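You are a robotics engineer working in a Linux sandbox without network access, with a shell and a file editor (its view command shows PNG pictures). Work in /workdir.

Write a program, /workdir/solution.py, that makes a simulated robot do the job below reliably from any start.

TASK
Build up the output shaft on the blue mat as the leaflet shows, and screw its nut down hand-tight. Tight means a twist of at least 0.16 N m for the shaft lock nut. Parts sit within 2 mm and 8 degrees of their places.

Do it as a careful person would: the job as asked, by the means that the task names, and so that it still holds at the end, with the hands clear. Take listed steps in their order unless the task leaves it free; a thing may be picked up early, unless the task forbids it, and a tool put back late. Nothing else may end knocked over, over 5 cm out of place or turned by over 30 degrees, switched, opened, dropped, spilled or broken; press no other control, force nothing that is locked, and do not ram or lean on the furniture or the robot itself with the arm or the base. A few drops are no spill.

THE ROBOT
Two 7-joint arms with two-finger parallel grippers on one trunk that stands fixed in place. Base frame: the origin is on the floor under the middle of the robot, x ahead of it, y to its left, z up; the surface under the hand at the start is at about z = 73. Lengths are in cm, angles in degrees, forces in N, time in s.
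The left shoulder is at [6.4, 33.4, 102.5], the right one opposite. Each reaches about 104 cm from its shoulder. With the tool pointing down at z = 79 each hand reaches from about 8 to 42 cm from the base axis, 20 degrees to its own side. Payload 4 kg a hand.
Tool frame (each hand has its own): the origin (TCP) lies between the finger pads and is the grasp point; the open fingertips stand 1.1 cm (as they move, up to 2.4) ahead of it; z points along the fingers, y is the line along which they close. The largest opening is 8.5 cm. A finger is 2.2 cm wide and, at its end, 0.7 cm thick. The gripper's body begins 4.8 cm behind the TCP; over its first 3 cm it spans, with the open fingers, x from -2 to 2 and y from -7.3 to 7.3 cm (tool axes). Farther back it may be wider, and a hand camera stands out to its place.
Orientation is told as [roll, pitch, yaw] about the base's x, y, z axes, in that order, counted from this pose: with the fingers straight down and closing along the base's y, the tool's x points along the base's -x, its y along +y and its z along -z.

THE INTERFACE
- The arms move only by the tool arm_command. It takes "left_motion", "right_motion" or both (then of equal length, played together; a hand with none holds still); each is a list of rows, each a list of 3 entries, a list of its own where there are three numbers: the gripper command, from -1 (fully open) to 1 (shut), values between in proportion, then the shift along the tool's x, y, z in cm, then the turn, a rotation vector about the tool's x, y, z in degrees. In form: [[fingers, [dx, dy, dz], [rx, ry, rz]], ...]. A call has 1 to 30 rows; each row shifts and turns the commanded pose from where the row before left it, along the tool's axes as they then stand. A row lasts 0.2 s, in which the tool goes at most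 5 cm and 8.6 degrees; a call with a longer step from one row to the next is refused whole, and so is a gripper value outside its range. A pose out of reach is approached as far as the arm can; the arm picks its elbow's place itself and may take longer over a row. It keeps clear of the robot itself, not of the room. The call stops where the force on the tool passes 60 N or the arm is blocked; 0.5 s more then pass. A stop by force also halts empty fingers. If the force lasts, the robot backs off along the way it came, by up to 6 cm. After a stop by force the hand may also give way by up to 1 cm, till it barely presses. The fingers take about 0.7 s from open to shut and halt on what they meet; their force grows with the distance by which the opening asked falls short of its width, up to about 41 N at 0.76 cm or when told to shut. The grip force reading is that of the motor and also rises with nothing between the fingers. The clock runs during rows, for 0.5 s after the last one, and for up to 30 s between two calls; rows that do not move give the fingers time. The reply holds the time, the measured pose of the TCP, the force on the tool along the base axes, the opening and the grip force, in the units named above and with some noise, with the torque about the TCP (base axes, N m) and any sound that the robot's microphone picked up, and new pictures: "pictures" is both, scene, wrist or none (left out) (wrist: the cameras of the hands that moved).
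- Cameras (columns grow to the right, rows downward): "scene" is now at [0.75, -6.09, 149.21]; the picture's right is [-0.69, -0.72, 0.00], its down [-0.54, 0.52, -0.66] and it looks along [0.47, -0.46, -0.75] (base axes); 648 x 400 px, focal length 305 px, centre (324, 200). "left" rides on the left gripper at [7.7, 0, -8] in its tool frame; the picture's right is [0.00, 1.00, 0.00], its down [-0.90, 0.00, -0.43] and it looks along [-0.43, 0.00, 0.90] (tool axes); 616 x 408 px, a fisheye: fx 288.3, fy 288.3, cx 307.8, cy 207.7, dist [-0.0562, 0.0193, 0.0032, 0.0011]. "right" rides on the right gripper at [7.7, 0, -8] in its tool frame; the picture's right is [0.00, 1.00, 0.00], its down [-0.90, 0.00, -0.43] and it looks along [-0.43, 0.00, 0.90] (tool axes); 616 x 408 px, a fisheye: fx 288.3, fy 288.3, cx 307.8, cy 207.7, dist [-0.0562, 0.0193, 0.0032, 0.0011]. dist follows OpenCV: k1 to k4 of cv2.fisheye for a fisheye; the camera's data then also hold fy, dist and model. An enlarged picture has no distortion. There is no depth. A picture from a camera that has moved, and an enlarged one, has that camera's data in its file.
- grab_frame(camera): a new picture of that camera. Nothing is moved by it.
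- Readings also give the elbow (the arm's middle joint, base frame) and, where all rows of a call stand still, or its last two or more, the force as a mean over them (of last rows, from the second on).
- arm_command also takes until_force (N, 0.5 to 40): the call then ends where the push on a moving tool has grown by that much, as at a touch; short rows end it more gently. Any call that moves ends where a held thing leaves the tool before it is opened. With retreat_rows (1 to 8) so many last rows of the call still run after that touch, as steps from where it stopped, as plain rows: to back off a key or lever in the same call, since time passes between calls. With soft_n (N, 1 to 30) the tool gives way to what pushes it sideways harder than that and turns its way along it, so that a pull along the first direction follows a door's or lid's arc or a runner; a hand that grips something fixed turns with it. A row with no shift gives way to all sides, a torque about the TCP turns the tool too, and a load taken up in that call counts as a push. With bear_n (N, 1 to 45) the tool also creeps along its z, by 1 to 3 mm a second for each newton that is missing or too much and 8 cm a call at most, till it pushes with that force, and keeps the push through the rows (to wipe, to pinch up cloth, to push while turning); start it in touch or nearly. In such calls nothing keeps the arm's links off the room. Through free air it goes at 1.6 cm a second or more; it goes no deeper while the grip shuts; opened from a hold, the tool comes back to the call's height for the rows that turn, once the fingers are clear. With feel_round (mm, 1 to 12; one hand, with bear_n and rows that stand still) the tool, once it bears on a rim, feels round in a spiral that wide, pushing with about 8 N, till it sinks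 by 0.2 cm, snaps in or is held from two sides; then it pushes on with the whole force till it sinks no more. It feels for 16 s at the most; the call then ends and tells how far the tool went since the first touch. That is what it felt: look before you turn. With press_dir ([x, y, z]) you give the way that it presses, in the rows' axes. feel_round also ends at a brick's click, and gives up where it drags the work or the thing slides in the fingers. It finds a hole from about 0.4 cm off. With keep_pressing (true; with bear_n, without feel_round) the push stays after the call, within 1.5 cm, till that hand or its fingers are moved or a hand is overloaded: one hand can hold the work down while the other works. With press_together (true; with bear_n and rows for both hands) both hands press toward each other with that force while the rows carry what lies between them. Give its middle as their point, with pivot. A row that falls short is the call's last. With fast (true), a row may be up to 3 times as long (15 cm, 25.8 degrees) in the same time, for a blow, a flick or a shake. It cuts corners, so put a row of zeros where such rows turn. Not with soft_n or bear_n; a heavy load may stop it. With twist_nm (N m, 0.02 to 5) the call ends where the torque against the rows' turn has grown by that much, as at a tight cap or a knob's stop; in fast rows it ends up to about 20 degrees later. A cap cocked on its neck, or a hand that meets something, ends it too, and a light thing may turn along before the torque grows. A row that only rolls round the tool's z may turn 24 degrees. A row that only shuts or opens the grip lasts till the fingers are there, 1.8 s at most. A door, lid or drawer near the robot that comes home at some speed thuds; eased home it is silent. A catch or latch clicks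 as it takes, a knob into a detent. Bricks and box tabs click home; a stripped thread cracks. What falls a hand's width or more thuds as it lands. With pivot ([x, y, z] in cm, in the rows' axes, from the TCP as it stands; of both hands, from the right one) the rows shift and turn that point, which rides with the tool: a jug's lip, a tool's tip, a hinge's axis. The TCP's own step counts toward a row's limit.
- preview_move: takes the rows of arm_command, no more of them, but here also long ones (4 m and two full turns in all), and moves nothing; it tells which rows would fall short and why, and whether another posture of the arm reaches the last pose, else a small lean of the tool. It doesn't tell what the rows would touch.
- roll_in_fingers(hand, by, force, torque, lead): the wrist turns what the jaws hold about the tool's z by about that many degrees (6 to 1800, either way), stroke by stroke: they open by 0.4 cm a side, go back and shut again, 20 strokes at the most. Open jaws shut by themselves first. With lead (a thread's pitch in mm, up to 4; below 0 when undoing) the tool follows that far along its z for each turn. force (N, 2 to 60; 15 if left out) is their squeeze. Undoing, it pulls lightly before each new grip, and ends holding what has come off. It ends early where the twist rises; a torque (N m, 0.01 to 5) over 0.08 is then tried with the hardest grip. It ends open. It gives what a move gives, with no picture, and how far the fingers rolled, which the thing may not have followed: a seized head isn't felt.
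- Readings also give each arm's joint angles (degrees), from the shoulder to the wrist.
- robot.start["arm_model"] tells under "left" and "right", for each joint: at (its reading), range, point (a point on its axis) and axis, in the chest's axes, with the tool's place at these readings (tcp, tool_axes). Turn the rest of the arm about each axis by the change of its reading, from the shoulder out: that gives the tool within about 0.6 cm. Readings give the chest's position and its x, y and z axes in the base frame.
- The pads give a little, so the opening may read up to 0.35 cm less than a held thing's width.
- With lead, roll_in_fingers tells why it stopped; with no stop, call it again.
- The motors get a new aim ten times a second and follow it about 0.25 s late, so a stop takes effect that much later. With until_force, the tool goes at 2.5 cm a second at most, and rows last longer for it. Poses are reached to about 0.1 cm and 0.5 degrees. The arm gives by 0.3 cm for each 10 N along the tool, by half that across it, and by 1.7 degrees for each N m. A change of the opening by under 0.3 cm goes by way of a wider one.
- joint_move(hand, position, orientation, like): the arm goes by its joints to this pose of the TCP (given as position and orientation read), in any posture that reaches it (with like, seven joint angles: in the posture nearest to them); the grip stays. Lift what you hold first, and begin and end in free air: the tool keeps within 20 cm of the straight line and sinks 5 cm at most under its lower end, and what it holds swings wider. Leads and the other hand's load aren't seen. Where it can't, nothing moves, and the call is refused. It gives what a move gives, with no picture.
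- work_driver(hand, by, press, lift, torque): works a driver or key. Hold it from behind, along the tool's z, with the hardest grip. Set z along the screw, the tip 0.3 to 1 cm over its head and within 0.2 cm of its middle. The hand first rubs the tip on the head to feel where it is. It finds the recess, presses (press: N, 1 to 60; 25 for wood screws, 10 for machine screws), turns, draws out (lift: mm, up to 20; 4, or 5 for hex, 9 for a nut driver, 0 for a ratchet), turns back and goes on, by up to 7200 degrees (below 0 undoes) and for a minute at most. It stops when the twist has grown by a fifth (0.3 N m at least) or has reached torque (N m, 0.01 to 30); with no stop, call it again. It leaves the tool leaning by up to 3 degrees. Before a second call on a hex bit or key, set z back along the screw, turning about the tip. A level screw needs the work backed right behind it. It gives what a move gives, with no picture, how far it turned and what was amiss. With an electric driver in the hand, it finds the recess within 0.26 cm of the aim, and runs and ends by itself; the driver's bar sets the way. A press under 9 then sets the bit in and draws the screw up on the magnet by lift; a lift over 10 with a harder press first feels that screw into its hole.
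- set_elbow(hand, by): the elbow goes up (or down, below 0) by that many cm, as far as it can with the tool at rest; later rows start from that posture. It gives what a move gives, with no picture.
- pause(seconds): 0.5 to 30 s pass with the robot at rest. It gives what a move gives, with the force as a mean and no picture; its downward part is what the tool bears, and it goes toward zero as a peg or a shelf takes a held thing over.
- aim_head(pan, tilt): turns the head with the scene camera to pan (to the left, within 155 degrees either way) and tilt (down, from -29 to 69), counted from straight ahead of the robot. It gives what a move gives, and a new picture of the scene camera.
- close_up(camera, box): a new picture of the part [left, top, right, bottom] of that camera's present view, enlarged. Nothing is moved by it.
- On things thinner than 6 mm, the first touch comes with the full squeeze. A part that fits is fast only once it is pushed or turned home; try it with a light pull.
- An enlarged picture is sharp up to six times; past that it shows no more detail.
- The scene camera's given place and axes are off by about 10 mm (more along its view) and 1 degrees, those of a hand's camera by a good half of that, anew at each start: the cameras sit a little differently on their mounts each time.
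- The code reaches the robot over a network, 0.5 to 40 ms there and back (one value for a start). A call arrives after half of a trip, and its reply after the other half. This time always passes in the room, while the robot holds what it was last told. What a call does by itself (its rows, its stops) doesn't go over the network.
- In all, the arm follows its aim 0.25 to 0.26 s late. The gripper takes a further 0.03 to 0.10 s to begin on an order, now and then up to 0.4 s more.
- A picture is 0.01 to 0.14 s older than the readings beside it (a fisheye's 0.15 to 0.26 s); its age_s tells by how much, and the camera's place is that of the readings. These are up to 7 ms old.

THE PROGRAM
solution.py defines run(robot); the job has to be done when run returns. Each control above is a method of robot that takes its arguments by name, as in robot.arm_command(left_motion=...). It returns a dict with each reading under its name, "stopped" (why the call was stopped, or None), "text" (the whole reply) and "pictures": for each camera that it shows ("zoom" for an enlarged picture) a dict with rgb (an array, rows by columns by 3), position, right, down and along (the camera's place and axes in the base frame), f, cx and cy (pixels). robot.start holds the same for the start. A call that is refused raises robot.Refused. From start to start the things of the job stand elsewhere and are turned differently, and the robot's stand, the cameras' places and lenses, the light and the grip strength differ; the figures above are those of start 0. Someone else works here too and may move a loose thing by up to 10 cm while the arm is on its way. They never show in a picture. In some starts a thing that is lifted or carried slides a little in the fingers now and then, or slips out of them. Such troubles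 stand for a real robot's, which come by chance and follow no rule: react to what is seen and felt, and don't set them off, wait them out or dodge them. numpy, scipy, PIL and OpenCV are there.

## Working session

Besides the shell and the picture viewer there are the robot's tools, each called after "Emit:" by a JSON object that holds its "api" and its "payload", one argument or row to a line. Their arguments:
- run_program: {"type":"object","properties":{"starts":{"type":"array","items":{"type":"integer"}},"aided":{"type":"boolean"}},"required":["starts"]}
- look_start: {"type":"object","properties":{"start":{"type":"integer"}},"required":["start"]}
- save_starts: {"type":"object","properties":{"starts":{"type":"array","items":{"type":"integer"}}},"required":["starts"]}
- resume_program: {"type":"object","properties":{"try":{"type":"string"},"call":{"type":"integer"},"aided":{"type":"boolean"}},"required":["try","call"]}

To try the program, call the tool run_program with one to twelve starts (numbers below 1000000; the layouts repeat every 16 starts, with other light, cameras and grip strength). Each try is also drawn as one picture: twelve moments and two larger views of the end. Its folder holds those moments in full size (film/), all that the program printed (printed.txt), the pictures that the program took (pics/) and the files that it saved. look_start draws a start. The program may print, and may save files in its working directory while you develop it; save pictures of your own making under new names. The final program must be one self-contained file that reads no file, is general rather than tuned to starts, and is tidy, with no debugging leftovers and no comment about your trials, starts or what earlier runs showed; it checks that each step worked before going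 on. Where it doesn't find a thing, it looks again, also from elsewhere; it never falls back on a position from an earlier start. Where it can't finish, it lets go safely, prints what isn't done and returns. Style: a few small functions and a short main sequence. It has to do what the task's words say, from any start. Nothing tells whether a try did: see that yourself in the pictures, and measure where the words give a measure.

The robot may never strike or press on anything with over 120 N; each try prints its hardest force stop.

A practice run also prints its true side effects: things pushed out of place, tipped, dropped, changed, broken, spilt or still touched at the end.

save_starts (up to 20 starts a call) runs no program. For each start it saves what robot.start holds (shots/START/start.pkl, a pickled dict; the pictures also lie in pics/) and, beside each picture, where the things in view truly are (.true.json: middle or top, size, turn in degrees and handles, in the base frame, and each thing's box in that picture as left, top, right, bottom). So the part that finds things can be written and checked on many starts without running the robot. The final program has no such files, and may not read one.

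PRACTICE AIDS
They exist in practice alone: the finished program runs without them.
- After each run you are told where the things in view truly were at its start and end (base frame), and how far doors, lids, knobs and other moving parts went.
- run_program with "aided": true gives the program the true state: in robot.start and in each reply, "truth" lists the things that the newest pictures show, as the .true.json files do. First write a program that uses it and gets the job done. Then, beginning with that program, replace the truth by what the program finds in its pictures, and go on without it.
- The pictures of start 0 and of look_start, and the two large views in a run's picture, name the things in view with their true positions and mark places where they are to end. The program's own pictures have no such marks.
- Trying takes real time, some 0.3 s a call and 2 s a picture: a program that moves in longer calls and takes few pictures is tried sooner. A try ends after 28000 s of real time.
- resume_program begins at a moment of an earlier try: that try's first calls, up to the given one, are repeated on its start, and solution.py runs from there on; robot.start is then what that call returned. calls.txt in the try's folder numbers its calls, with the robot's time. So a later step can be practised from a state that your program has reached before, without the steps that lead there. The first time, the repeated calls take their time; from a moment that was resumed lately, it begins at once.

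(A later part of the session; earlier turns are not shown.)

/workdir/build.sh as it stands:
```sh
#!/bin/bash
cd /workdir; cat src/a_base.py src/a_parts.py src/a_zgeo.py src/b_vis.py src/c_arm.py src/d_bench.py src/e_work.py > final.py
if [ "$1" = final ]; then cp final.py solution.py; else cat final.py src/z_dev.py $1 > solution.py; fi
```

```bash
cd /workdir && cat src/b_vis.py src/c_arm.py
```

```text
# ---------------------------------------------------------------- pictures

class View:
    """A picture with its camera, corrected by how that camera sits on its mount."""

    def __init__(self, picture, mount=np.zeros(6)):
        self.data, self.rgb = picture, picture['rgb']
        axes = np.array([picture['right'], picture['down'], picture['along']]).T
        self.eye = picture['position'] + axes @ mount[:3]
        self.axes = axes @ Rotation.from_rotvec(mount[3:], degrees=True).as_matrix()

    def pixels(self, points):
        x, y, z = np.moveaxis((points - self.eye) @ self.axes, -1, 0)
        if self.data.get('model') == 'fisheye':
            r = np.hypot(x, y) + 1e-9
            angle = np.arctan2(r, z)
            scale = angle * np.polyval([*self.data['dist'][::-1], 1], angle ** 2) / r
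        else:
            scale = 1 / np.maximum(z, 1e-3)
        f = self.data['f']
        return np.stack([self.data['cx'] + f * x * scale, self.data['cy'] + self.data.get('fy', f) * y * scale], -1)

    def shows(self, point, half):
        pixels = self.pixels(point + half * np.array([toward(h) for h in range(0, 360, 45)]))
        return ((pixels > 0) & (pixels < self.rgb.shape[1::-1])).all()

    def plan(self, centre, half, cell):
        """The level plane through the centre as seen from above, and the place of each of its cells."""
        shifts = grid(half, cell)
        points = centre + np.dstack([shifts.real, shifts.imag, np.zeros(shifts.shape)])
        uv = (self.pixels(points) - 0.5).astype(np.float32)
        return cv2.remap(self.rgb, uv[..., 0], uv[..., 1], cv2.INTER_LINEAR).astype(np.float32), points

    def cells(self, points, centre, half, cell):
        """The columns and rows at which the points show in such a plan."""
        points = self.eye + (points - self.eye) * (centre[2] - self.eye[2]) / (points[..., 2:] - self.eye[2])
        return np.rint((points - centre)[..., :2] / cell).astype(np.int32) + round(half / cell)


def grid(half, cell):
    steps = np.arange(-round(half / cell), round(half / cell) + 1) * cell
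    return steps[None] + 1j * steps[:, None]


def disc(diameter):
    return cv2.getStructuringElement(cv2.MORPH_ELLIPSE, (int(diameter) | 1,) * 2)


def outlines(mask):
    return cv2.findContours(mask.astype(np.uint8), cv2.RETR_EXTERNAL, cv2.CHAIN_APPROX_NONE)[0]


def filled(outline, shape):
    return cv2.drawContours(np.zeros(shape[:2], np.uint8), [outline], 0, 1, -1)


def box_round(outline, points):
    """Middle, length, width and the heading of the short sides of the smallest box round an outline."""
    (x, y), (length, width), angle = cv2.minAreaRect(points[outline[:, 0, 1], outline[:, 0, 0], :2].astype(np.float32))
    if length > width:
        angle += 90
    away = np.degrees(np.arctan2(y, x))
    return np.array([x, y, points[0, 0, 2]]), max(length, width), min(length, width), away + wrap(angle - away, 180)


def find_plate(view):
    """The shaft's yellow base plate with blue all round it: its middle and the heading away from the robot."""
    image, points = view.plan(np.array([40.0, 0.0, TABLE + 1]), 100, 0.25)
    red, green, blue = np.moveaxis(image + 8, 2, 0)
    yellow = (blue < 0.7 * green) & (green < 1.05 * red) & (green > 0.6 * red)
    mat = (blue > 1.25 * red) & (blue > 1.05 * green)
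    for outline in outlines(cv2.morphologyEx(yellow.astype(np.uint8), cv2.MORPH_CLOSE, disc(9))):
        middle, length, width, heading = box_round(outline, points)
        if 10.3 < length < 13.3 and 7.8 < width < 10.3:
            inside = filled(cv2.convexHull(outline), image.shape)
            around = cv2.dilate(inside, disc(21)) > cv2.dilate(inside, disc(5))
            if inside.sum() * 0.25 ** 2 > 0.88 * length * width and mat[around].mean() > 0.6:
                return middle, heading
    return None


class MatPlan:
    """The blue mat from above: its area, and which cells of it are covered by things."""
    HALF, CELL = 60, 0.15

    def __init__(self, view, centre):
        self.view, self.centre = view, centre
        image, self.points = view.plan(centre, self.HALF, self.CELL)
        red, green, blue = np.moveaxis(np.log(cv2.GaussianBlur(image, (0, 0), 1) + 5), 2, 0)
        near = (np.linalg.norm(self.points - centre, axis=2) < 25) & (blue - red > 0.2)
        if near.sum() * self.CELL ** 2 < 200:
            raise Trouble('the blue mat is not in view')
        mat = ((blue - red > 0.5 * np.median((blue - red)[near])) & (blue > np.median(blue[near]) - 0.55)
               & (blue - green > 0.4 * np.median((blue - green)[near]))).astype(np.uint8)
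        mat = cv2.morphologyEx(mat, cv2.MORPH_OPEN, disc(0.7 / self.CELL))
        pieces = [o for o in outlines(mat)
                  if cv2.contourArea(o) * self.CELL ** 2 > 30 and (filled(o, mat.shape) & near).any()]
        self.area = cv2.erode(filled(cv2.convexHull(np.vstack(pieces)), mat.shape), disc(0.6 / self.CELL))
        covered = cv2.drawContours(np.zeros_like(mat), outlines(self.area > mat), -1, 1, -1)
        self.covered = cv2.morphologyEx(covered, cv2.MORPH_OPEN, disc(1.1 / self.CELL))

    def box_near(self, point, least):
        """The box round the nearest covered patch, without what is narrower than the least width."""
        wide = cv2.morphologyEx(self.covered, cv2.MORPH_OPEN, disc(least / self.CELL))
        return min((box_round(outline, self.points) for outline in outlines(wide)),
                   key=lambda box: np.linalg.norm(box[0] - point), default=(point, 0, 0, 0))

    def plate(self):
        """The middle and heading of the base plate."""
        middle, length, width, heading = self.box_near(self.centre, 4)
        if not (10.5 < length < 13.5 and 7.8 < width < 10.5):
            raise Trouble('the base plate is not in view')
        return middle, heading

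    def leaflet(self, heading):
        """The middle of the leaflet's foot, its half width, and the heading in which it leans back."""
        outline = max(outlines(self.covered), key=cv2.contourArea)
        rim = self.points[outline[:, 0, 1], outline[:, 0, 0]] - self.centre
        _, h, back = max(((abs(rim @ toward(h) - back) < 0.3).sum(), h, back)
                         for h in heading + np.arange(-15, 16) for back in np.arange(6, 22, 0.2))
        across = rim[abs(rim @ toward(h) - back) < 0.5] @ toward(h + 90)
        if len(across) == 0 or np.ptp(across) < 30:
            return self.centre + 10 * toward(heading), 30, heading
        return self.centre + back * toward(h) + (across.min() + across.max()) / 2 * toward(h + 90), np.ptp(across) / 2, h

    def strike_out(self, corners):
        """Takes a known convex thing out of the covered cells."""
        cells = self.view.cells(np.array(corners), self.centre, self.HALF, self.CELL)
        cv2.fillConvexPoly(self.covered, cv2.convexHull(cells), 0)

    def biggest(self):
        """The middle of the widest patch that is still covered, or None."""
        depth = cv2.distanceTransform(self.covered, cv2.DIST_L2, 5) * self.CELL
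        return self.points[np.unravel_index(depth.argmax(), depth.shape)] if depth.max() > 0.65 else None


def cylinder(foot, radius, height):
    return [foot + radius * toward(h) + z * UP for h in range(0, 360, 20) for z in (0, height)]


def find_shaft_end(view, guess, reach):
    """The contrast and place of the bright disc inside the shaft's dark chamfer, on the level of the guess."""
    cell = 0.015
    image, points = view.plan(guess, reach + 1, cell)
    grey, r = image.mean(2), abs(grid(0.9, cell))
    near = np.linalg.norm(points - guess, axis=2) < reach
    best = -1, None
    for radius in (0.62, 0.64, 0.66, 0.68, 0.70):
        inner, outer = (r > radius - 0.1) & (r <= radius), (r > radius) & (r < radius + 0.08)
        contrast = cv2.filter2D(grey, -1, inner / inner.sum() - outer / outer.sum()) * near
        if contrast.max() > best[0]:
            best = contrast.max(), points[np.unravel_index(contrast.argmax(), contrast.shape)]
    return best


def fit_mount(sightings, tip, doubt):
    """The camera's correction and the shaft's end that agree best with (picture, pixel) sightings, and the misses."""
    def misses(x):
        views = [View(picture, x[:6]) for picture, _ in sightings]
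        return np.array([(v.pixels(x[6:]) - pixel) * ((x[6:] - v.eye) @ v.axes[:, 2]) / v.data['f']
                         for v, (_, pixel) in zip(views, sightings)])

    def errors(x):
        return np.r_[misses(x).ravel() / 0.03, x[:6] / 0.6, (x[6:] - tip) / doubt]

    x = least_squares(errors, np.r_[np.zeros(6), tip], loss='soft_l1', f_scale=2).x
    return x[:6], x[6:], np.linalg.norm(misses(x), axis=1)


def edge_field(image, cell):
    """Edge strength, evened out locally, with twice the edge's direction as its phase."""
    smooth = cv2.GaussianBlur(np.sqrt(image), (0, 0), 0.025 / cell)
    slope = (np.gradient(smooth, axis=1) + 1j * np.gradient(smooth, axis=0)) / cell
    power = (abs(slope) ** 2).sum(2)
    return (slope ** 2).sum(2) / (0.5 * power + cv2.GaussianBlur(power, (0, 0), 0.12 / cell) + 8)


class Patch:
    """A close view of one spot, in which round parts are matched by their circles."""
    HALF, CELL = 5.0, 0.025
    ROUND, FINE = (np.exp(2j * np.pi * np.arange(count) / count) for count in (72, 144))

    def __init__(self, view, centre):
        self.view, self.centre = view, centre
        self.image, _ = view.plan(centre, self.HALF, self.CELL)
        self.edges, self.grey = edge_field(self.image, self.CELL), np.sqrt(self.image).mean(2)

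    def circle(self, field, feet, radius, height, ring=ROUND):
        middles = feet + height * UP - self.view.eye
        scales = (self.centre[2] - self.view.eye[2]) / middles[..., 2:] / self.CELL
        cells = (self.view.eye - self.centre + self.HALF)[:2] / self.CELL + 0.5 + middles[..., :2] * scales
        columns, rows = (np.clip((cells[..., [k]] + radius * scales * along).astype(np.int32), 0, len(field) - 1)
                         for k, along in enumerate((ring.real, ring.imag)))
        return field[rows, columns]

    def rim_edges(self, feet, radius, height):
        return (self.circle(self.edges, feet, radius, height) * self.ROUND ** -2).real

    def toothed(self, kind, feet):
        """How clearly the gear's number of teeth shows round its rim: about 1 where it is this gear."""
        grey = self.circle(self.grey, feet, kind.width / 2 - 0.26, kind.circles[-1][1], self.FINE)
        return abs(grey @ self.FINE ** kind.teeth) / len(self.FINE) / (0.55 * grey.std(-1) + 0.03)

    def gain(self, kind, feet):
        """How much of the edges is explained by such a part with the middle of its underside at each of the feet."""
        return sum((strength * (2 * self.rim_edges(feet, radius, height).mean(-1) - strength)
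                    for radius, height, strength in kind.circles if strength),
                   2 * self.toothed(kind, feet) - 1 if kind.teeth else 0)

    def place(self, kind, guess, reach, doubt=0.012):
        """The best fit within reach of the guess: its foot on the guess's level, its foot by its size, its gain."""
        share = 0.0
        for half, step, span, pitch in ((reach, 0.08, doubt, 0.012), (0.08, 0.016, 0.012, 0.003)):
            shifts = grid(half, step).ravel()
            shifts = shifts[abs(shifts) <= half]
            feet = guess + np.c_[shifts.real, shifts.imag, np.zeros(len(shifts))]
            shares = share + grid(span, pitch)[0].real
            sized = feet + shares[:, None, None] * (feet + kind.height * UP - self.view.eye)
            gains = self.gain(kind, sized)
            k, j = np.unravel_index(gains.argmax(), gains.shape)
            guess, share = feet[j], shares[k]
        return guess, sized[k, j], gains[k, j]

    def warmth(self, kind, foot):
        """How much more red than blue the part's top is, with the mat taken as the measure of the light."""
        (inner, _, _), (outer, height, _) = kind.circles[-2:]
        top = np.median(self.circle(self.image, foot, (inner + outer) / 2, height), 0) + 5
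        around = self.image[::8, ::8].reshape(-1, 3) + 5
        warmths = np.log(around[:, 0] / around[:, 2])
        return np.log(top[0] / top[2]) - np.percentile(warmths, 25) - 0.55

    def sixfold(self, kind, foot):
        """How strongly the edge steps six times round, and the heading of a spline groove or of a flat of the nut."""
        inner, outer = (self.rim_edges(foot, radius, kind.height) for radius in kind.sixfold)
        wave = ((inner - outer) * self.ROUND ** 6).mean()
        return abs(wave), np.degrees(np.angle(wave)) / 6


def convincing(kind, gain):
    return gain > 0.3 * sum((strength ** 2 for _, _, strength in kind.circles), kind.teeth > 0)


class Spot:
    """Something that lies on the mat, with how well and where each kind of part would fit it."""

    def __init__(self, view, guess, reach):
        self.patch = Patch(view, guess + UP)
        self.feet, self.sized, self.scores = {STRAY: guess}, {}, {}
        for kind in KINDS:
            self.feet[kind], self.sized[kind], gain = self.patch.place(kind, guess, reach)
            self.scores[kind] = gain - 1.5 * (self.patch.warmth(kind, self.sized[kind]) - kind.warmth) ** 2
            if kind.sixfold is GROOVES:
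                self.scores[kind] -= 8 * max(0, 0.45 - self.patch.sixfold(kind, self.sized[kind])[0])
        best = max(KINDS, key=self.scores.get)
        self.kind = best if self.could_be(best) else STRAY

    @property
    def foot(self):
        return self.feet[self.kind]

    @property
    def phase(self):
        return self.patch.sixfold(self.kind, self.sized[self.kind])[1] if self.kind.sixfold else 0

    def could_be(self, kind):
        return convincing(kind, self.scores[kind])


# ---------------------------------------------------------------- arms

class Arm:
    SWIVELS = np.radians(np.arange(-70, 71, 10.0))[:, None]

    def __init__(self, robot, side):
        self.robot, self.side = robot, side
        self.sign = 1 if side == 'right' else -1
        self.shoulder = np.array(robot.start['chest position']) + [6.0, -33.0 * self.sign, 0.0]
        self.reply = robot.start
        self.p, self.R = self.measured()
        self.gap = 8.5
        self.parked = False
        self.mount = np.zeros(6)   # correction of the camera's place and axes
        self.calibrated = False
        self.last_frame = None

    def read(self, name):
        return np.array(self.reply[f'{self.side}_{name}'])

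    def measured(self):
        R = Rotation.from_euler('xyz', self.read('orientation'), degrees=True).as_matrix()
        return self.read('position'), R @ np.diag([-1.0, 1.0, -1.0])

    def postures(self, p, R):
        """Joint angles and elbow places for a range of elbow swivels, or None out of reach."""
        wrist = p - HAND * R[:, 2]
        span = np.linalg.norm(wrist - self.shoulder)
        if not 24 < span < UPPER_ARM + FOREARM - 1:
            return None
        line = (wrist - self.shoulder) / span
        high = (UP - line * line[2]) / np.hypot(line[0], line[1])
        along = (UPPER_ARM ** 2 - FOREARM ** 2 + span ** 2) / (2 * span)
        out = np.cos(self.SWIVELS) * high + np.sin(self.SWIVELS) * np.cross(line, high)
        elbow = self.shoulder + along * line + np.sqrt(UPPER_ARM ** 2 - along ** 2) * out
        upper, fore = (elbow - self.shoulder) / UPPER_ARM, (wrist - elbow) / FOREARM
        hinge = np.cross(out, line)
        first = Rotation.from_matrix(np.stack([np.cross(hinge, upper), hinge, upper], -1))
        second = Rotation.from_matrix(np.stack([np.cross(hinge, fore), hinge, fore], -1))
        last = second.inv() * Rotation.from_matrix(R @ np.diag([-1.0, -1.0, 1.0]))
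        q = np.c_[first.as_euler('ZYZ'), np.arccos((upper * fore).sum(1)), last.as_euler('ZYZ')]
        s = self.sign
        return np.degrees(q) * [s, 1, -s, 1, -s, 1, -s], elbow

    def posture(self, poses):
        """The joint angles at the first pose from which all the poses are easiest, and that ease in degrees."""
        found = [self.postures(p, R) for p, R in poses]
        if any(f is None for f in found):
            return None, -99
        q, elbow = (np.array(part) for part in zip(*found))
        room = np.min([(JOINT_LIMITS - abs(q)).min(2), q[..., 3] - 12, q[..., 5] - 10, 2 * (elbow[..., 2] - 108)], 0)
        room = np.minimum(room.min(0), 30) - 99 * (abs(np.diff(q, axis=0))[..., 4:] > 150).any((0, 2))
        best = np.argmax(room - 3 * abs(self.SWIVELS[:, 0]))
        return q[0, best], room[best]

    def follow(self, poses, **guards):
        """Goes through the poses, a row for each. Returns whether a guard stopped it; any other stop is trouble."""
        grip, rows = float(np.clip(1 - 2 * self.gap / 8.5, -1, 1)), []
        for p, R in poses:
            spin = Rotation.from_matrix(self.R.T @ R).as_rotvec(degrees=True)
            rows.append([grip, (self.R.T @ (p - self.p)).round(5).tolist(), spin.round(5).tolist()])
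            self.p, self.R = p, R
        aim, stopped = self.p, False
        for k in range(0, len(rows), 30):
            self.reply = self.robot.arm_command(**{f'{self.side}_motion': rows[k:k + 30]}, **guards)
            if self.reply['stopped'] or 'bear_n' in guards:
                stopped = True
                break
        if stopped or np.linalg.norm(self.measured()[0] - aim) > 1:
            self.p, self.R = self.measured()
            if not (stopped and guards):
                raise Trouble(f"the {self.side} arm fell short of its aim ({self.reply['stopped'] or 'out of reach'})")
        return stopped

    def line(self, p, R=None, step=4.5, **guards):
        spin = Rotation.from_matrix(self.R.T @ (self.R if R is None else R)).as_rotvec()
        count = int(max(1, np.ceil(np.linalg.norm(p - self.p) / step), np.ceil(np.linalg.norm(spin) / 0.14)))
        return self.follow([(self.p + (p - self.p) * share, self.R @ Rotation.from_rotvec(spin * share).as_matrix())
                            for share in np.arange(1, count + 1) / count], **guards)

    def swing(self, p, R, like=None):
        """A move by the joints; over a short way it trims the pose more finely than rows do."""
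        like = self.read('joint angles') if like is None else like
        angles = Rotation.from_matrix(R @ np.diag([-1.0, 1.0, -1.0])).as_euler('xyz', degrees=True)
        self.reply = self.robot.joint_move(hand=self.side, position=p.tolist(), orientation=angles.tolist(),
                                           like=like.tolist())
        self.p, self.R = self.measured() if self.reply['stopped'] else (p, R)
        if self.reply['stopped']:
            raise Trouble(f"the {self.side} arm fell short of its aim ({self.reply['stopped']})")

    def easy_place(self, near, reach):
        """The place at this reach from the shoulder on the way to a point, and its heading."""
        heading = np.degrees(np.arctan2(*(near - self.shoulder)[1::-1]))
        return at_height(self.shoulder + reach * toward(heading), TABLE + TRANSIT + 4), heading

    def travel(self, p, R, like=None):
        """A long move through free air, if need be by way of easy poses in between."""
        like = self.posture([(p, R)])[0] if like is None else like
        self.parked = False
        for draw_in, reach in product((False, True), (0, 55, 45)):
            try:
                if reach:
                    place, heading = self.easy_place((p + self.p) / 2, reach)
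                    via = place + (55 - reach) / 2 * UP, tool_axes(heading, 20)
                    self.swing(*via, self.posture([via])[0])
                elif draw_in:
                    self.line(self.easy_place(self.p, 46)[0], tool_axes(heading_of(self.R), 0))
                return self.swing(p, R, like)
            except self.robot.Refused:
                continue
        raise Trouble(f'the {self.side} arm finds no way to its aim')

    def park(self):
        if not self.parked:
            self.travel(np.array([40, -55 * self.sign, TABLE + 42]), tool_axes(-30 * self.sign, 0))
            self.parked = True

    def grip(self, gap):
        if gap != self.gap:
            self.gap = gap
            self.follow([(self.p, self.R)] * 2)

    def wait(self, seconds=0.5):
        self.reply = self.robot.pause(seconds=seconds)

    def view(self):
        self.wait()
        picture = self.robot.grab_frame(camera=self.side)['pictures'][self.side]
        self.last_frame = picture, *self.measured()
        return View(picture, self.mount)

    def close_view(self, point, half):
        """An enlarged view that reaches about so far round the point."""
        if self.last_frame is None:
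            self.view()
        (picture, then_p, then_R), (p, R) = self.last_frame, self.measured()
        frame, point = View(picture, self.mount), then_p + then_R @ R.T @ (point - p)
        size = np.clip(picture['f'] * half / np.linalg.norm(point - frame.eye), 51, 150)
        middle = np.clip(frame.pixels(point), size, np.array(frame.rgb.shape[1::-1]) - size)
        reply = self.robot.close_up(camera=self.side, box=np.r_[middle - size, middle + size].tolist())
        return View(reply['pictures']['zoom'], self.mount)
```

```bash
cd /workdir && cat src/d_bench.py
```

```text
# ---------------------------------------------------------------- the work place

def gap_over(aside, above):
    """Distance from a solid that reaches down to the table, given how far beside and above it a point is."""
    return np.where(above > 0, np.hypot(np.maximum(aside, 0), above), aside)


class Bench:
    """The two arms and what is known of the place where they work."""

    def __init__(self, robot):
        self.robot = robot
        self.arms = [Arm(robot, 'right'), Arm(robot, 'left')]
        self.steps = list(STEPS)   # those still to do
        self.base = None           # the shaft's axis at the level of the mat
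        self.heading = None        # square to the base plate, away from the robot
        self.leaflet = None
        self.sides = None          # how far the mat reaches to the right and left of the shaft
        self.front = None          # and toward the robot
        self.spots = []            # the loose things on the mat
        self.surveyed = False      # whether those are still to be trusted
        self.load = None           # the part that a hand has taken
        self.at_shaft = False      # whether the next part has come so near the shaft that it may be on it
        self.tried = []            # the headings in which that part has been approached
        self.misfits = []          # the places where it seemed to be from afar, but not from close by

    @property
    def tip(self):
        return self.base + SHAFT_HEIGHT * UP

    def raised(self, p):
        return at_height(p, max(p[2], self.base[2] + TRANSIT))

    def call(self, arm):
        """Makes way for this arm."""
        for other in self.arms:
            if other is not arm:
                other.park()

    def place(self, ahead, left):
        return self.base + ahead * toward(self.heading) + left * toward(self.heading + 90)

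    def distances(self, points, target=None, shaft=True):
        """How far each point is from the nearest thing other than the target."""
        offsets, height = points - self.base, points[:, 2] - self.base[2]
        ahead, left = offsets @ toward(self.heading), offsets @ toward(self.heading + 90)
        foot, half, facing = self.leaflet
        gaps = [gap_over(np.maximum(abs(ahead) - 4.6, abs(left) - 6), height - 1.3),
                gap_over(np.minimum(left - self.sides[0], self.sides[1] - left) + 3, height - 4),
                np.max([height / 2 - 0.866 * (points - foot) @ toward(facing), height - 27,
                        abs((points - foot) @ toward(facing + 90)) - half], 0) - 0.7]
        if shaft:
            gaps.append(gap_over(np.hypot(ahead, left) - 3.5, height - SHAFT_HEIGHT - 1))
        for spot in self.spots:
            if spot is not target:
                aside = np.linalg.norm((points - spot.foot)[:, :2], axis=1) - spot.kind.width / 2
                gaps.append(gap_over(aside, height - spot.kind.height))
        return np.min(gaps, 0)

    def clearance(self, p, R, gap, target=None, shaft=True):
        """The least distance of the hand from other things on its way down to this pose."""
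        centres, radii = hand_spheres(p, R, gap)
        return (self.distances(centres, target, shaft) - radii).min()

    def fixtures(self):
        """The corners of the plate, the shaft with its parts and the leaflet."""
        foot, half, facing = self.leaflet
        stack = self.steps[0][1] + 2
        return [[self.place(a, b) + z * UP for a in (-4.9, 4.9) for b in (-6.3, 6.3) for z in (0, 1.3)],
                cylinder(self.base, 3.2, stack), cylinder(self.base, 1.3, SHAFT_HEIGHT + 0.3),
                [foot + a * toward(facing + 90) + b * (0.5 * toward(facing) + 0.866 * UP)
                 for a in (-half - 0.4, half + 0.4) for b in (-0.4, 31)]]

    def name_spots(self):
        """Shares out the parts that are still wanted among the spots. Returns the kinds that are found."""
        wanted = [kind for kind, _ in self.steps]
        if not self.spots:
            return []
        scores = np.array([[spot.scores[kind] * spot.could_be(kind) for kind in wanted] for spot in self.spots])
        names = {i: wanted[j] for i, j in zip(*linear_sum_assignment(scores, maximize=True)) if scores[i, j] > 0}
        for i, spot in enumerate(self.spots):
            spot.kind = names.get(i, STRAY)
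        return list(names.values())


def viewpoints(bench, shifts):
    """(arm, p, R) for looking down on the mat from these shifts ahead and to the left, where an arm reaches them."""
    for ahead, left in shifts:
        eye = bench.place(ahead, left) + 46 * UP
        poses = [(eye - R @ CAMERA, R) for R in (tool_axes(bench.heading, 12), tool_axes(bench.heading, 25))]
        yield from [(arm, *pose) for pose in poses for arm in bench.arms if arm.posture([pose])[1] > 5][:1]


def look_down(bench, arm, p, R):
    bench.call(arm)
    arm.travel(p, R)
    arm.grip(8.5)
    return MatPlan(arm.view(), bench.base + 0.5 * UP)


def find_bench(bench):
    """Finds the shaft with the head's camera, then measures the place from above."""
    found = find_plate(View(bench.robot.start['pictures']['scene']))
    for pan, tilt in ((0, 45), (-45, 50), (45, 50), (-20, 35), (20, 35), (-90, 50), (90, 50)):
        if found is None:
            bench.call(None)
            found = find_plate(View(bench.robot.aim_head(pan=pan, tilt=tilt)['pictures']['scene']))
    if found is None:
        raise Trouble('the shaft is nowhere to be seen')
    bench.base, bench.heading = at_height(found[0], TABLE), found[1]
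    for viewpoint in viewpoints(bench, ((0, 0), (-3, 0), (0, 3), (0, -3), (3, 0))):
        try:
            plan = look_down(bench, *viewpoint)
            middle, bench.heading = plan.plate()
        except Trouble as trouble:
            print(f'{trouble}: looking from elsewhere')
            continue
        bench.base = at_height(middle, TABLE)
        bench.leaflet = plan.leaflet(bench.heading)
        mat = plan.points[plan.area > 0] - bench.base
        across = mat @ toward(bench.heading + 90)
        bench.sides, bench.front = (across.min(), across.max()), (mat @ toward(bench.heading)).min()
        return
    raise Trouble('the base plate cannot be measured')


def spots_in(bench, arm, plan):
    """Takes a closer look at each loose thing in the plan."""
    views, spots = [], []
    for corners in bench.fixtures():
        plan.strike_out(corners)
    while (middle := plan.biggest()) is not None and len(spots) < 40:
        view = next((v for v in views if v.shows(middle, 4.2)), None)
        if view is None:
            view = arm.close_view(middle, 5)
            views.append(view)
        spot = Spot(view, at_height(middle, bench.base[2]), 2)
        plan.strike_out(cylinder(middle, 1.2, 0))
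        plan.strike_out(cylinder(spot.foot, spot.kind.width / 2 + 0.4, spot.kind.height))
        spots.append(spot)
    return spots


def survey(bench):
    """Finds the loose parts afresh, from further viewpoints as long as some are missing."""
    bench.spots, bench.surveyed = [], False
    for arm, p, R in viewpoints(bench, ((0, 0), (0, -24), (0, 24), (-12, 0))):
        calibrate(bench, arm)
        for spot in spots_in(bench, arm, look_down(bench, arm, p, R)):
            if sum(np.linalg.norm(spot.foot - misfit) < 1.5 for misfit in bench.misfits) > 1:
                spot.scores = dict.fromkeys(KINDS, 0)
            twins = [other for other in bench.spots if np.linalg.norm(other.foot - spot.foot) < 2]
            if all(max(spot.scores.values()) > max(twin.scores.values()) for twin in twins):
                bench.spots = [other for other in bench.spots if other not in twins] + [spot]
        if len(bench.name_spots()) == len(bench.steps):
            bench.spots = [spot for spot in bench.spots if spot.kind is not STRAY]
            break
    bench.surveyed = True


def shaft_headings(bench, arm, kind, seat, headings):
    """(ease, heading, posture) for those headings in which the arm can bring the part down the shaft."""
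    options = []
    for heading in headings:
        turns = range(0, STROKE + 1, 30) if kind is NUT else [0]
        poses = [grip_pose(kind, bench.base + seat * UP, heading - turn) for turn in turns]
        posture, room = arm.posture([(bench.raised(poses[0][0]), poses[0][1])] + poses)
        if room > 4 and all(bench.clearance(*pose, kind.width + 1.5, shaft=False) > 0.5 for pose in poses):
            options.append((min(room, 22), heading, posture))
    return options


def feel_shaft(arm, tip):
    """The height of the shaft's end, by a light touch with the shut fingers."""
    arm.grip(0)
    arm.line(tip + 1.5 * UP - arm.R @ finger_corner(0))
    touched = arm.line(arm.p - 4 * UP, step=0.15, until_force=3)
    p, R = arm.measured()
    arm.line(arm.p + 3 * UP)
    if not touched:
        raise Trouble('the end of the shaft is not where it seemed')
    return (p + R @ finger_corner(0))[2]


def shaft_views(tip, heading):
    R = tool_axes(heading, LEAN)
    return [(tip + up * UP + side * R[:, 1] - R @ finger_corner(3), R) for up, side in ((10, 6), (10, -6), (2, 0))]


def calibrate(bench, arm):
    """Looks at the shaft's end from two sides, for the camera's correction. The first arm also fixes that end."""
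    if arm.calibrated:
        return
    bench.call(arm)
    rooms = {h: arm.posture(shaft_views(bench.tip, h))[1] for h in bench.heading + np.arange(-120, 121, 10)}
    easy = [heading for heading, room in rooms.items() if room >= min(15, max(rooms.values()))]
    first = not any(other.calibrated for other in bench.arms)
    tip, sightings, doubt = bench.tip, [], [2, 2, 0.5] if first else 0.02
    arm.grip(8.5)
    for heading in (easy[0], easy[-1]):
        poses = shaft_views(tip, heading)
        arm.line(bench.raised(arm.p))
        arm.travel(*poses[0], arm.posture(poses)[0])
        for pose in poses:
            arm.line(*pose)
            arm.wait()
            view = arm.close_view(tip, 3)
            contrast, place = find_shaft_end(view, tip, 1.5 if sightings else 2.2)
            if contrast > 40:
                sightings.append((view.data, view.pixels(place)))
                arm.mount, tip, _ = fit_mount(sightings, bench.tip, doubt)
    if len(sightings) < 4:
        raise Trouble('the end of the shaft is hard to see')
    if first:
        tip[2], doubt = feel_shaft(arm, tip), [2, 2, 0.01]
    arm.line(bench.raised(arm.p))
    arm.mount, tip, misses = fit_mount(sightings, tip if first else bench.tip, doubt)
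    if np.median(misses) > 0.08:
        raise Trouble('the views of the shaft disagree')
    bench.base, arm.calibrated = tip - SHAFT_HEIGHT * UP, True
```

```bash
cd /workdir && cat src/e_work.py
```

```text
# ---------------------------------------------------------------- taking and laying down

class Load:
    """A part in the fingers."""

    def __init__(self, arm, kind, foot, bias=0.0):
        p, R = arm.measured()
        self.arm, self.kind = arm, kind
        self.offset = R.T @ (foot - p)   # of the middle of its underside, in tool axes
        self.phase = 0.0                 # of its grooves or flats, from the tool's heading
        self.bias = bias                 # how much too high it looks by its size

    def foot(self):
        p, R = self.arm.measured()
        return p + R @ self.offset

    def pose(self, foot, heading):
        R = tool_axes(heading, self.kind.lean)
        return foot - R @ self.offset, R

    def held(self):
        return self.arm.gap == 0 and abs(self.arm.read('finger_gap') - self.kind.width) < 0.5

    def check(self):
        if not self.held():
            raise Trouble(f'the {self.kind.name} is not in the fingers')

    def inspect(self):
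        """Looks how the part sits in the fingers now."""
        self.check()
        kind, foot = self.kind, self.foot()
        patch = Patch(self.arm.close_view(foot + kind.height * UP, 4.2), foot + UP)
        foot, sized, gain = patch.place(kind, foot, 0.9, doubt=0.048)
        leeway = 0.8 if kind is NUT else max(0.35, 1.9 / kind.width)
        if not convincing(kind, gain) or abs(sized[2] - self.bias - foot[2]) > leeway:
            raise Trouble(f'the {kind.name} sits badly in the fingers')
        p, R = self.arm.measured()
        self.offset = R.T @ (foot - p)
        if kind.sixfold:
            self.phase = patch.sixfold(kind, sized)[1] - heading_of(R)

    def lower(self, z, step, force=8):
        return self.arm.line(self.arm.p + (z - self.foot()[2]) * UP, step=step, until_force=force)


def opening(kind):
    return min(kind.width + 1.2, 8.5)


def spline_headings(bench, phase):
    """The tool headings that bring grooves of this phase in the hand into line with the shaft's splines."""
    return bench.heading + 90 - phase + np.arange(0, 360, 60)


def plan_pick(bench, kind):
    """The spot, arm, heading and posture that give the most room for taking such a part to the shaft."""
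    options = []
    for arm, spot in ((arm, spot) for arm in bench.arms for spot in bench.spots if spot.kind is kind):
        at_shaft, phase = shaft_headings(bench, arm, kind, bench.steps[0][1], range(0, 360, 5)), spot.phase
        for heading in phase + np.arange(30, 390, 60) if kind is NUT else range(0, 360, 10):
            p, R = grip_pose(kind, spot.foot, heading)
            posture, room = arm.posture([(bench.raised(p), R), (p, R)])
            eases = [ease for ease, there, _ in at_shaft if kind.sixfold is not GROOVES
                     or abs(wrap(spline_headings(bench, phase - heading) - there)).min() < 3]
            clear = bench.clearance(p, R, opening(kind), spot)
            if room > 3 and clear > 0 and eases:
                effort = (6 * arm.parked + 4 * (not arm.calibrated) + abs(posture - arm.read('joint angles')).max() / 50
                          + 8 * sum(abs(wrap(heading - tried)) < 25 for tried in bench.tried))
                options.append((10 * min(clear, 1.5) + min(room, max(eases), 20) - effort, spot, arm, heading, posture))
    if not options:
        raise Trouble(f'the {kind.name} cannot be reached')
    return max(options, key=lambda option: option[0])[1:]


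def hover(bench, arm, spot, heading):
    """Comes close over the part and finds it afresh from there. Returns it, with the heading to grip it in."""
    kind = spot.kind
    arm.gap = opening(kind)
    for _ in range(3):
        p, R = grip_pose(kind, spot.foot, heading)
        arm.line(p + 4 * UP, R)
        arm.swing(p + 4 * UP, R)
        seen = Spot(arm.close_view(spot.foot + UP, 4.7), at_height(spot.foot, bench.base[2]), 1.5)
        bench.spots[bench.spots.index(spot)] = seen
        if seen.kind is STRAY:
            bench.misfits.append(spot.foot)
            raise Trouble(f'the {kind.name} is no longer where it was')
        if not seen.could_be(kind) or seen.scores[kind] < seen.scores[seen.kind] - 0.4:
            bench.misfits.append(spot.foot)
            seen.scores[kind] = 0
            return seen, heading
        seen.kind = kind
        if kind is NUT:
            heading += wrap(seen.phase + 30 - heading, 60)
        shift, spot = np.linalg.norm(seen.foot - spot.foot), seen
        if bench.clearance(*grip_pose(kind, spot.foot, heading), opening(kind), spot) < -0.2:
            raise Trouble(f'there is no room beside the {kind.name}')
        if shift < 0.6:
            return spot, heading
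    raise Trouble(f'the {kind.name} does not keep still')


def approach(bench, kind):
    """Brings a hand over a part that proves from close by to be of this kind."""
    for _ in range(3):
        if not bench.surveyed or kind not in bench.name_spots():
            survey(bench)
        if kind not in bench.name_spots():
            set_right(bench, *find_stray(bench, kind))
            continue
        spot, arm, heading, posture = plan_pick(bench, kind)
        bench.tried.append(heading)
        calibrate(bench, arm)
        bench.call(arm)
        p, R = grip_pose(kind, spot.foot, heading)
        arm.travel(bench.raised(p), R, posture)
        spot, heading = hover(bench, arm, spot, heading)
        if spot.kind is kind:
            return arm, spot, heading
        arm.line(bench.raised(arm.p))
    raise Trouble(f'the {kind.name} is not found upright')


def grasp(arm, p, R, above):
    """Goes gently down to this pose from so far above it, and shuts the fingers."""
    arm.line(p + above * UP, R)
    if arm.line(p + 0.15 * UP, step=0.5, until_force=6):
        raise Trouble('the fingers met something on their way down')
    arm.swing(p, R)
    arm.grip(0)


def pick(bench, kind):
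    """Takes such a part from the mat."""
    arm, spot, heading = approach(bench, kind)
    grasp(arm, *grip_pose(kind, spot.foot, heading), 3)
    bench.spots.remove(spot)
    bench.load = Load(arm, kind, spot.foot, spot.sized[kind][2] - spot.foot[2])
    bench.load.check()
    arm.line(arm.p + 4 * UP, step=1.5)
    arm.swing(arm.p, arm.R)
    bench.load.inspect()


def rise(bench, arm):
    try:
        arm.line(bench.raised(arm.p))
    except Trouble:
        arm.swing(bench.raised(arm.p), arm.R)


def let_go(bench):
    arm, kind = bench.load.arm, bench.load.kind
    arm.grip(min(kind.width + 1.5, 8.5))
    bench.load = None
    rise(bench, arm)


def free_place(bench, load):
    """The pose in which the held part lies on the mat with the most room round it, and the posture for it."""
    feet = np.array([bench.place(ahead, left) for ahead in np.arange(bench.front + 7.5, 9, 1.5)
                     for left in np.arange(bench.sides[0] + 8, bench.sides[1] - 8, 1.5)])
    spaces = np.minimum(bench.distances(feet) - load.kind.width / 2, 6)
    options = []
    for k in np.argsort(0.01 * np.linalg.norm(feet - load.arm.p, axis=1) - spaces)[:80]:
        for p, R in (load.pose(feet[k], heading) for heading in range(0, 360, 15)):
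            clear = bench.clearance(p, R, load.kind.width + 1.5)
            if clear > 0 and spaces[k] > 0.5:
                posture, room = load.arm.posture([(bench.raised(p), R), (p, R)])
                options += [(spaces[k] + 2 * min(clear, 1) + min(room, 15) / 8, p, R, posture)] * int(room > 4)
        if len(options) > 40:
            break
    if not options:
        raise Trouble(f'there is no free place for the {load.kind.name}')
    return max(options, key=lambda option: option[0])[1:]


def set_down(bench):
    """Lays the held part on the mat."""
    load = bench.load
    p, R, posture = free_place(bench, load)
    load.arm.line(bench.raised(load.arm.p), step=1.5)
    load.arm.travel(bench.raised(p), R, posture)
    load.arm.line(p + 5 * UP, step=3)
    load.lower(bench.base[2] - 2.5, 0.25, force=4)
    let_go(bench)
    bench.surveyed, bench.misfits = False, []


def find_stray(bench, kind):
    """Looks from straight above at what lies on the mat unnamed. Returns the box round the first that may be a part."""
    strays = [spot for spot in bench.spots if spot.kind is STRAY]
    for stray in sorted(strays, key=lambda spot: spot.foot @ toward(bench.heading))[:4]:
        offset = stray.foot - bench.base
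        for viewpoint in viewpoints(bench, [(offset @ toward(bench.heading), offset @ toward(bench.heading + 90))]):
            plan = look_down(bench, *viewpoint)
            for corners in bench.fixtures() + [cylinder(spot.foot, spot.kind.width / 2 + 0.2, spot.kind.height)
                                               for spot in bench.spots if spot.kind is not STRAY]:
                plan.strike_out(corners)
            middle, length, width, heading = plan.box_near(stray.foot, 0.9)
            if np.linalg.norm(middle - stray.foot) < 5 and 2.3 < length < 7:
                bench.spots = [spot for spot in bench.spots
                               if spot.kind is not STRAY or np.linalg.norm(spot.foot - middle) > length / 2 + 1.5]
                return at_height(middle, bench.base[2]), length, width, heading
    raise Trouble(f'the {kind.name} is nowhere to be seen')


def grasp_stray(bench, middle, length, leans, heading, period):
    """Grips a fallen part, if there is room with the first of the leans and the heading or one whole periods from it."""
    gap, options = min(length + 1.8, 8.5), []
    for arm, lean, turn in product(bench.arms, leans, range(0, 360, 15)):
        R = tool_axes(heading + turn, lean)
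        p = middle + 0.25 * UP - R @ (finger_corner(length) * [np.sign(lean), 1, 1])
        posture, room = arm.posture([(bench.raised(p), R), (p, R)])
        clear = bench.clearance(p, R, gap)
        if room > 3 and clear > -0.3:
            effort = 5 * arm.parked + (lean - leans[0]) * (0.2 if period > 15 else 1) + abs(wrap(turn, period))
            options.append((10 * min(clear, 1) + min(room, 15) - effort, arm, lean, p, R, posture))
    if not options:
        raise Trouble('a fallen part cannot be reached')
    _, arm, lean, p, R, posture = max(options, key=lambda option: option[0])
    bench.call(arm)
    arm.travel(bench.raised(p), R, posture)
    arm.gap = gap
    grasp(arm, p, R, 6.5)
    if arm.read('finger_gap') < 0.6:
        raise Trouble('the fingers missed a fallen part')
    return arm, lean


def tip_over(bench, arm, middle, lean, turn):
    """Lays the held fallen part down in a free place, tipped by as much of this turn as the hand allows."""
    kind = STRAY._replace(width=float(arm.read('finger_gap')), lean=min(lean + turn, 70))
    bench.load = Load(arm, kind, middle + (turn > 0) * UP)
    bench.load.offset -= kind.width / 2 * ((turn > 0) * UP + (turn > 90) * toward(0)) @ tool_axes(0, kind.lean)
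    set_down(bench)


def set_right(bench, middle, length, width, heading):
    """Lays a fallen part flat if it stands on edge, takes it off what it leans on, or else turns it over."""
    oblong = width < 0.85 * length
    if oblong or width < 3.7:
        arm, lean = grasp_stray(bench, middle + 0.5 * oblong * UP, length, (-15, 0, 15), heading, 180 if oblong else 90)
        if arm.read('finger_gap') < CAGE.width - 0.3:
            arm.grip(min(length + 1.8, 8.5))
            rise(bench, arm)
            arm, lean = grasp_stray(bench, middle, length, (-15, 0, 15), heading_of(arm.R) + 90, 180)
        tip_over(bench, arm, middle, lean, 90)
    else:
        alone = bench.distances(middle[None])[0] > length / 2 + 0.7
        arm, lean = grasp_stray(bench, middle, length, (-45, -30) * int(alone) + (0, 20, 40), heading, 15)
        tip_over(bench, arm, middle, lean, 115 if lean < 0 else 0)


# ---------------------------------------------------------------- work at the shaft

def carry(bench, load, seat):
    """Brings the part just over the shaft's end, with its grooves in line with the splines."""
    arm, kind = load.arm, load.kind
    arm.line(bench.raised(arm.p), step=1.5)
    headings = spline_headings(bench, load.phase) if kind.sixfold is GROOVES else range(0, 360, 5)
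    options = shaft_headings(bench, arm, kind, seat, headings)
    if not options:
        raise Trouble(f'the {kind.name} cannot be brought to the shaft as it is held')
    _, heading, posture = max(options, key=lambda o: o[0] - abs(o[2] - arm.read('joint angles')).max() / 30)
    p, R = load.pose(bench.tip + 1.2 * UP, heading)
    bench.at_shaft = True
    arm.travel(bench.raised(p), R, posture)
    arm.line(p + 0.7 * UP)
    arm.swing(p, R)
    load.inspect()
    if kind.sixfold is GROOVES:
        heading += wrap(spline_headings(bench, load.phase)[0] - heading, 60)
    arm.swing(*load.pose(bench.tip + 0.5 * UP, heading))


def slide_down(bench, load, z):
    """Lowers the part along the shaft to its seat. Where it catches, it is eased up and tried a little aside."""
    arm, heading = load.arm, heading_of(load.arm.R)
    for tries in range(14):
        if tries:
            aside = (0.09 + 0.012 * tries) * toward(137.5 * tries)
            turn = 0.4 * tries * (-1) ** tries if load.kind.sixfold else 0
            arm.line(arm.p + 0.6 * UP, step=0.5)
            arm.swing(*load.pose(at_height(bench.base + aside, load.foot()[2]), heading + turn))
        if load.foot()[2] > z + 3:
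            if load.lower(z + 2.6, 0.5):
                load.check()
                continue
            arm.swing(*load.pose(at_height(bench.base, z + 2.6), heading_of(arm.R)))
        load.lower(z - 0.5, 0.2, force=4 if load.kind is NUT else 8)
        load.check()
        if load.foot()[2] < z + 0.15:
            return
    raise Trouble(f'the {load.kind.name} does not go down to its seat')


def feel_part(bench, kind, seat):
    """Presses on a part that may be loose on the shaft. Returns the arm, and the part's foot if it is there."""
    options = [(ease - 6 * arm.parked, arm, heading, posture) for arm in bench.arms
               for ease, heading, posture in shaft_headings(bench, arm, kind, seat, range(0, 360, 10))]
    if not options:
        raise Trouble('the shaft cannot be reached')
    _, arm, heading, posture = max(options, key=lambda option: option[0])
    gap, R = max(2.3, 2 * min(kind.circles)[0] + 0.15), tool_axes(heading, kind.lean)
    p = bench.tip + 2.5 * UP - R @ finger_corner(gap)
    bench.call(arm)
    arm.travel(bench.raised(p), R, posture)
    arm.gap = gap
    arm.line(p + 0.5 * UP)
    arm.swing(p, R)
    touched = arm.line(p - (SHAFT_HEIGHT + 3 - seat - kind.height) * UP, step=0.3, until_force=10)
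    p, R = arm.measured()
    arm.line(arm.p + UP)
    return arm, at_height(bench.base, (p + R @ finger_corner(gap))[2] - kind.height) if touched else None


def retake(bench, kind, seat):
    """Grips the part again if it is on the shaft but not yet in place. Returns whether it is in place."""
    arm, foot = feel_part(bench, kind, seat)
    seated = foot is not None and foot[2] < bench.base[2] + seat + 0.15 and kind is not NUT
    if foot is None or seated:
        bench.at_shaft = False
        arm.line(bench.raised(arm.p))
        return seated
    arm.grip(kind.width + 1.5)
    grasp(arm, *grip_pose(kind, foot, heading_of(arm.R)), kind.height + 0.5)
    bench.load = Load(arm, kind, foot)
    bench.load.check()
    if kind is not NUT:
        if arm.line(arm.p + (bench.tip[2] + 1.2 - foot[2]) * UP, step=0.5, until_force=20):
            raise Trouble(f'the {kind.name} sticks on the shaft')
        bench.at_shaft = False
        set_down(bench)
    return False


def twist(bench, arm):
    """The clockwise twist that the hand puts on the shaft."""
    lever = (arm.read('position') - bench.tip) / 100
    return (arm.read('ft_torque') + np.cross(lever, arm.read('wrist_force')))[2]


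def stroke(bench, load, z, start, step):
    """Turns the nut on from this height and heading, bit by bit once it resists. Returns whether it is tight."""
    def pose(turn):
        return load.pose(at_height(bench.tip, z - LEAD * turn / 360), start - turn)

    arm = load.arm
    if twist(bench, arm) < 0.1:
        arm.follow([pose(turn) for turn in range(step, STROKE + 1, step)], twist_nm=0.15)
    turn = wrap(start - heading_of(arm.R))
    while turn < STROKE - 1:
        turn += 0.5 if twist(bench, arm) > 0.1 else 2
        arm.follow([pose(turn)])
        if twist(bench, arm) > TWIST:
            arm.wait(1)
            if twist(bench, arm) > TWIST:
                return True
    return False


def screw_down(bench, load, seat):
    """Sets the nut on the thread and turns it, stroke by stroke, until it is tight."""
    if load.foot()[2] > bench.base[2] + THREAD_START + 0.15:
        slide_down(bench, load, bench.base[2] + THREAD_START)
    arm, start, z = load.arm, heading_of(load.arm.R), load.foot()[2]
    while not stroke(bench, load, z, start, 8 if z > seat + 0.2 else 2):
        z -= LEAD * STROKE / 360
        if z < seat - 0.3:
            raise Trouble('the nut does not become tight')
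        arm.grip(opening(NUT) + 0.2)
        arm.follow([load.pose(at_height(bench.tip, z), start - turn) for turn in range(STROKE - 8, -1, -8)])
        arm.swing(arm.p, arm.R)
        arm.grip(0)
        load.check()
    if z > seat + 0.3:
        raise Trouble('the nut binds before it is down')


# ---------------------------------------------------------------- the job

def install(bench):
    """Puts the next part in its place."""
    kind, seat = bench.steps[0]
    if not (bench.at_shaft and retake(bench, kind, seat)):
        if bench.load is None:
            pick(bench, kind)
            carry(bench, bench.load, seat)
        if kind is NUT:
            screw_down(bench, bench.load, bench.base[2] + seat)
        else:
            slide_down(bench, bench.load, bench.base[2] + seat)
        let_go(bench)
    bench.steps, bench.at_shaft, bench.tried, bench.misfits = bench.steps[1:], False, [], []


def recover(bench):
    """Empties the hands and raises them, after a step has gone wrong."""
    load = bench.load
    if load and load.held() and not (bench.at_shaft and load.foot()[2] < bench.tip[2]):
        bench.at_shaft = False
        set_down(bench)
    for arm in bench.arms:
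        if bench.base is not None and arm.p[2] < bench.base[2] + TRANSIT - 3:
            if arm.gap == 0:
                arm.grip(opening(load.kind) if load else min(arm.read('finger_gap') + 2, 8.5))
            rise(bench, arm)
    bench.load, bench.surveyed = None, False


def persist(bench, step):
    """Does the step, starting it afresh whenever it goes wrong. Returns whether it worked."""
    for attempt in range(ATTEMPTS):
        try:
            if attempt:
                recover(bench)
            step(bench)
            return True
        except (Trouble, bench.robot.Refused) as trouble:
            print(trouble)
    return False


def stand_clear(bench):
    recover(bench)
    bench.call(None)


def run(robot):
    bench = Bench(robot)
    going = persist(bench, find_bench)
    while going and bench.steps:
        going = persist(bench, install)
    persist(bench, stand_clear)
    if bench.steps:
        print('Not done:', ', '.join(kind.name for kind, _ in bench.steps))
    else:
        print('The shaft is built up and its nut is tight.')
```

```bash
cd /workdir && cat src/z_dev.py && cat brief.sh && ./build.sh && python3 -m py_compile solution.py && (python3 -m pyflakes final.py || true)
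```

```text
# ======================= development instrumentation
import time as _time, traceback as _tb
np.set_printoptions(suppress=True, precision=2, linewidth=220)
_S = {'load': None, 'truth': None}
class _Spy:
    def __init__(s, r): s._r = r; s.start = r.start; s.Refused = r.Refused; s.n = 0
    def __getattr__(s, name):
        f = getattr(s._r, name)
        def g(**kw):
            try: r = f(**kw)
            except s.Refused as e: print('  REFUSED', name, str(e)[:80]); raise
            s.n += 1
            if r.get('truth') is not None and r.get('pictures'): _S['truth'] = r['truth']
            side = kw.get('hand') or ('left' if 'left_motion' in kw else 'right' if 'right_motion' in kw else None)
            if side and f'{side}_position' in r:
                o = {k: v for k, v in kw.items() if k in ('until_force', 'bear_n', 'twist_nm')}
                extra = [l for l in r['text'].split('\n') if ': [' not in l and not l.startswith(('t:', 'left_', 'right_')) and l.strip()]
                print('   #%d %.1f %s %s p %s F %s T %s gap %s q %s %s %s' % (s.n, r['t'], name[:5] + side[0], o or '', r[side + '_position'], r[side + '_wrist_force'], r[side + '_ft_torque'],
                      r[side + '_finger_gap'], np.round(r[side + '_joint angles']).astype(int).tolist(), (r['stopped'] or '')[:110], [e for e in extra if e != r['stopped']] or ''))
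            return r
        return g
def _near(foot, d=3):
    return [(t['name'], t['centre'], t['yaw'], t['tilt']) for t in _S['truth'] or [] if np.linalg.norm(np.array(t['centre']) - foot) < d]
def _after(owner, name, fn):
    f = owner[name] if isinstance(owner, dict) else getattr(owner, name)
    def g(*a, **k):
        r = f(*a, **k); fn(r, *a, **k); return r
    if isinstance(owner, dict): owner[name] = g
    else: setattr(owner, name, g)
_G = globals(); _plan = plan_pick
_after(_G, 'find_bench', lambda r, b: _S.update(b=b) or print('BENCH', b.base, b.heading, b.leaflet, b.sides))
_after(_G, 'survey', lambda r, b: print('SURVEY', len(b.name_spots()), 'of', len(b.steps), *['\n     %s %s %.2f' % (s.kind.name, s.foot, s.scores.get(s.kind, max(s.scores.values()))) for s in b.spots]))
_after(_G, 'find_stray', lambda r, *a: print('STRAY', r, _near(r[0], 5)))
_after(_G, 'free_place', lambda r, *a: print('FREE', r[0], heading_of(r[1]), r[2]))
_after(_G, 'feel_part', lambda r, b, k, s: print('FEEL', k.name, s, r[1] is not None and r[1] - b.base))
_after(_G, 'find_shaft_end', lambda r, *a: print('  END', r))
_after(_G, 'fit_mount', lambda r, *a: print('  FIT', r))
_after(_G, 'feel_shaft', lambda r, *a: print('  FELT', r))
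_after(_G, 'plan_pick', lambda r, b, k: print('PICK', k.name, r[0].foot, r[1].side, r[2], r[3].round(), 'clear %.1f' % b.clearance(*grip_pose(k, r[0].foot, r[2]), opening(k), r[0])))
_after(_G, 'hover', lambda r, b, a, s, h: print('  HOVER', r[0].foot, 'shift', r[0].foot - s.foot, sorted([(round(float(v), 2), k.name[:8]) for k, v in r[0].scores.items()])[-2:], _near(r[0].foot)))
_after(_G, 'stroke', lambda r, b, l, z, *a: print('  STROKE', r, 'z %.2f' % (z - b.base[2]), 'twist %.2f' % twist(b, l.arm), 'foot', l.foot() - b.base))
_after(Load, 'lower', lambda r, l, *a, **k: 'b' in _S and print('  LOWERED', l.foot() - _S['b'].base))
_insp = Load.inspect; _place = Patch.place
def _pl(s, *a, **k):
    _S['place'] = _place(s, *a, **k); return _S['place']
Patch.place = _pl
def _inspect(l):
    f0 = l.foot(); l.check()
    try: _insp(l)
    finally: print('  INSPECT', l.foot(), 'shift', l.foot() - f0, 'phase %.1f' % wrap(l.phase + heading_of(l.arm.R), 60), 'gain %.2f dz %.2f' % (_S['place'][2] / (sum(c[2] ** 2 for c in l.kind.circles) + (l.kind.teeth > 0)), _S['place'][1][2] - l.bias - f0[2]), 'mid z %.2f' % (l.foot()[2] + l.kind.height / 2), _near(l.foot()))
Load.inspect = _inspect
_install = install; _find = find_bench; _RESUME = None
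def install(b):
    if not b.tried and not b.at_shaft:
        print('STATE', b.robot.n, repr(dict(done=18 - len(b.steps), base=b.base.tolist(), heading=float(b.heading), leaflet=[b.leaflet[0].tolist(), float(b.leaflet[1]), float(b.leaflet[2])], sides=[float(x) for x in b.sides], front=float(b.front),
          arms=[[a.mount.tolist(), a.calibrated, a.parked, a.gap] for a in b.arms])))
    _install(b)
def find_bench(b):
    if not _RESUME: return _find(b)
    s = _RESUME; _S['b'] = b; b.steps = STEPS[s['done']:]; b.base = np.array(s['base']); b.heading = s['heading']; b.leaflet = (np.array(s['leaflet'][0]), *s['leaflet'][1:]); b.sides = s['sides']; b.front = s['front']
    for a, (m, c, p, g) in zip(b.arms, s['arms']):
        a.mount, a.calibrated, a.gap = np.array(m), c, float(a.read('finger_gap')); a.parked = bool(np.linalg.norm(a.p - [40, -55 * a.sign, 115]) < 2)
_run = run
def run(robot):
    try: _run(_Spy(robot))
    except Exception: print(_tb.format_exc())
    print('\n' * 1600)
#!/bin/bash
# only the unusual lines of a run, with the part concerned
for r in "$@"; do echo == $r; python3 - runs/$r/printed.txt <<'P'
import sys,re
L=[l.rstrip() for l in open(sys.argv[1]) if l.strip()]
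t='';low=0;kind='';last=''
for l in L:
    m=re.match(r'   #(\d+) (\S+)',l)
    if m: t='#%s %ss'%m.groups();continue
    if l.startswith(('     ','STATE','  END','  FIT','  FELT','BENCH','  STROKE False')): continue
    l=re.sub(r' +',' ',l.replace('np.float64',''))
    if l.startswith(' LOWERED'): low+=1;last=l;continue
    if low>2: print('   %s: %d lowerings%s'%(kind,low,last))
    low=0
    if l.startswith(" REFUSED"): continue
    if l.startswith('PICK'): kind=l[5:l.index('[')].strip();continue
    if l.startswith(' HOVER'):
        continue
    if l.startswith(' INSPECT'):
        sh=[float(x) for x in re.search(r'shift \[(.*?)\]',l).group(1).split()];g,dz=map(float,re.search(r'gain (\S+) dz (\S+)',l).groups())
        if max(map(abs,sh))<0.2 and g>0.5 and abs(dz)<0.3: continue
    print(t,kind[:10],'|',l[:190])
P
done | uniq -f2 | head -${N:-70}
python3.13: No module named pyflakes
```

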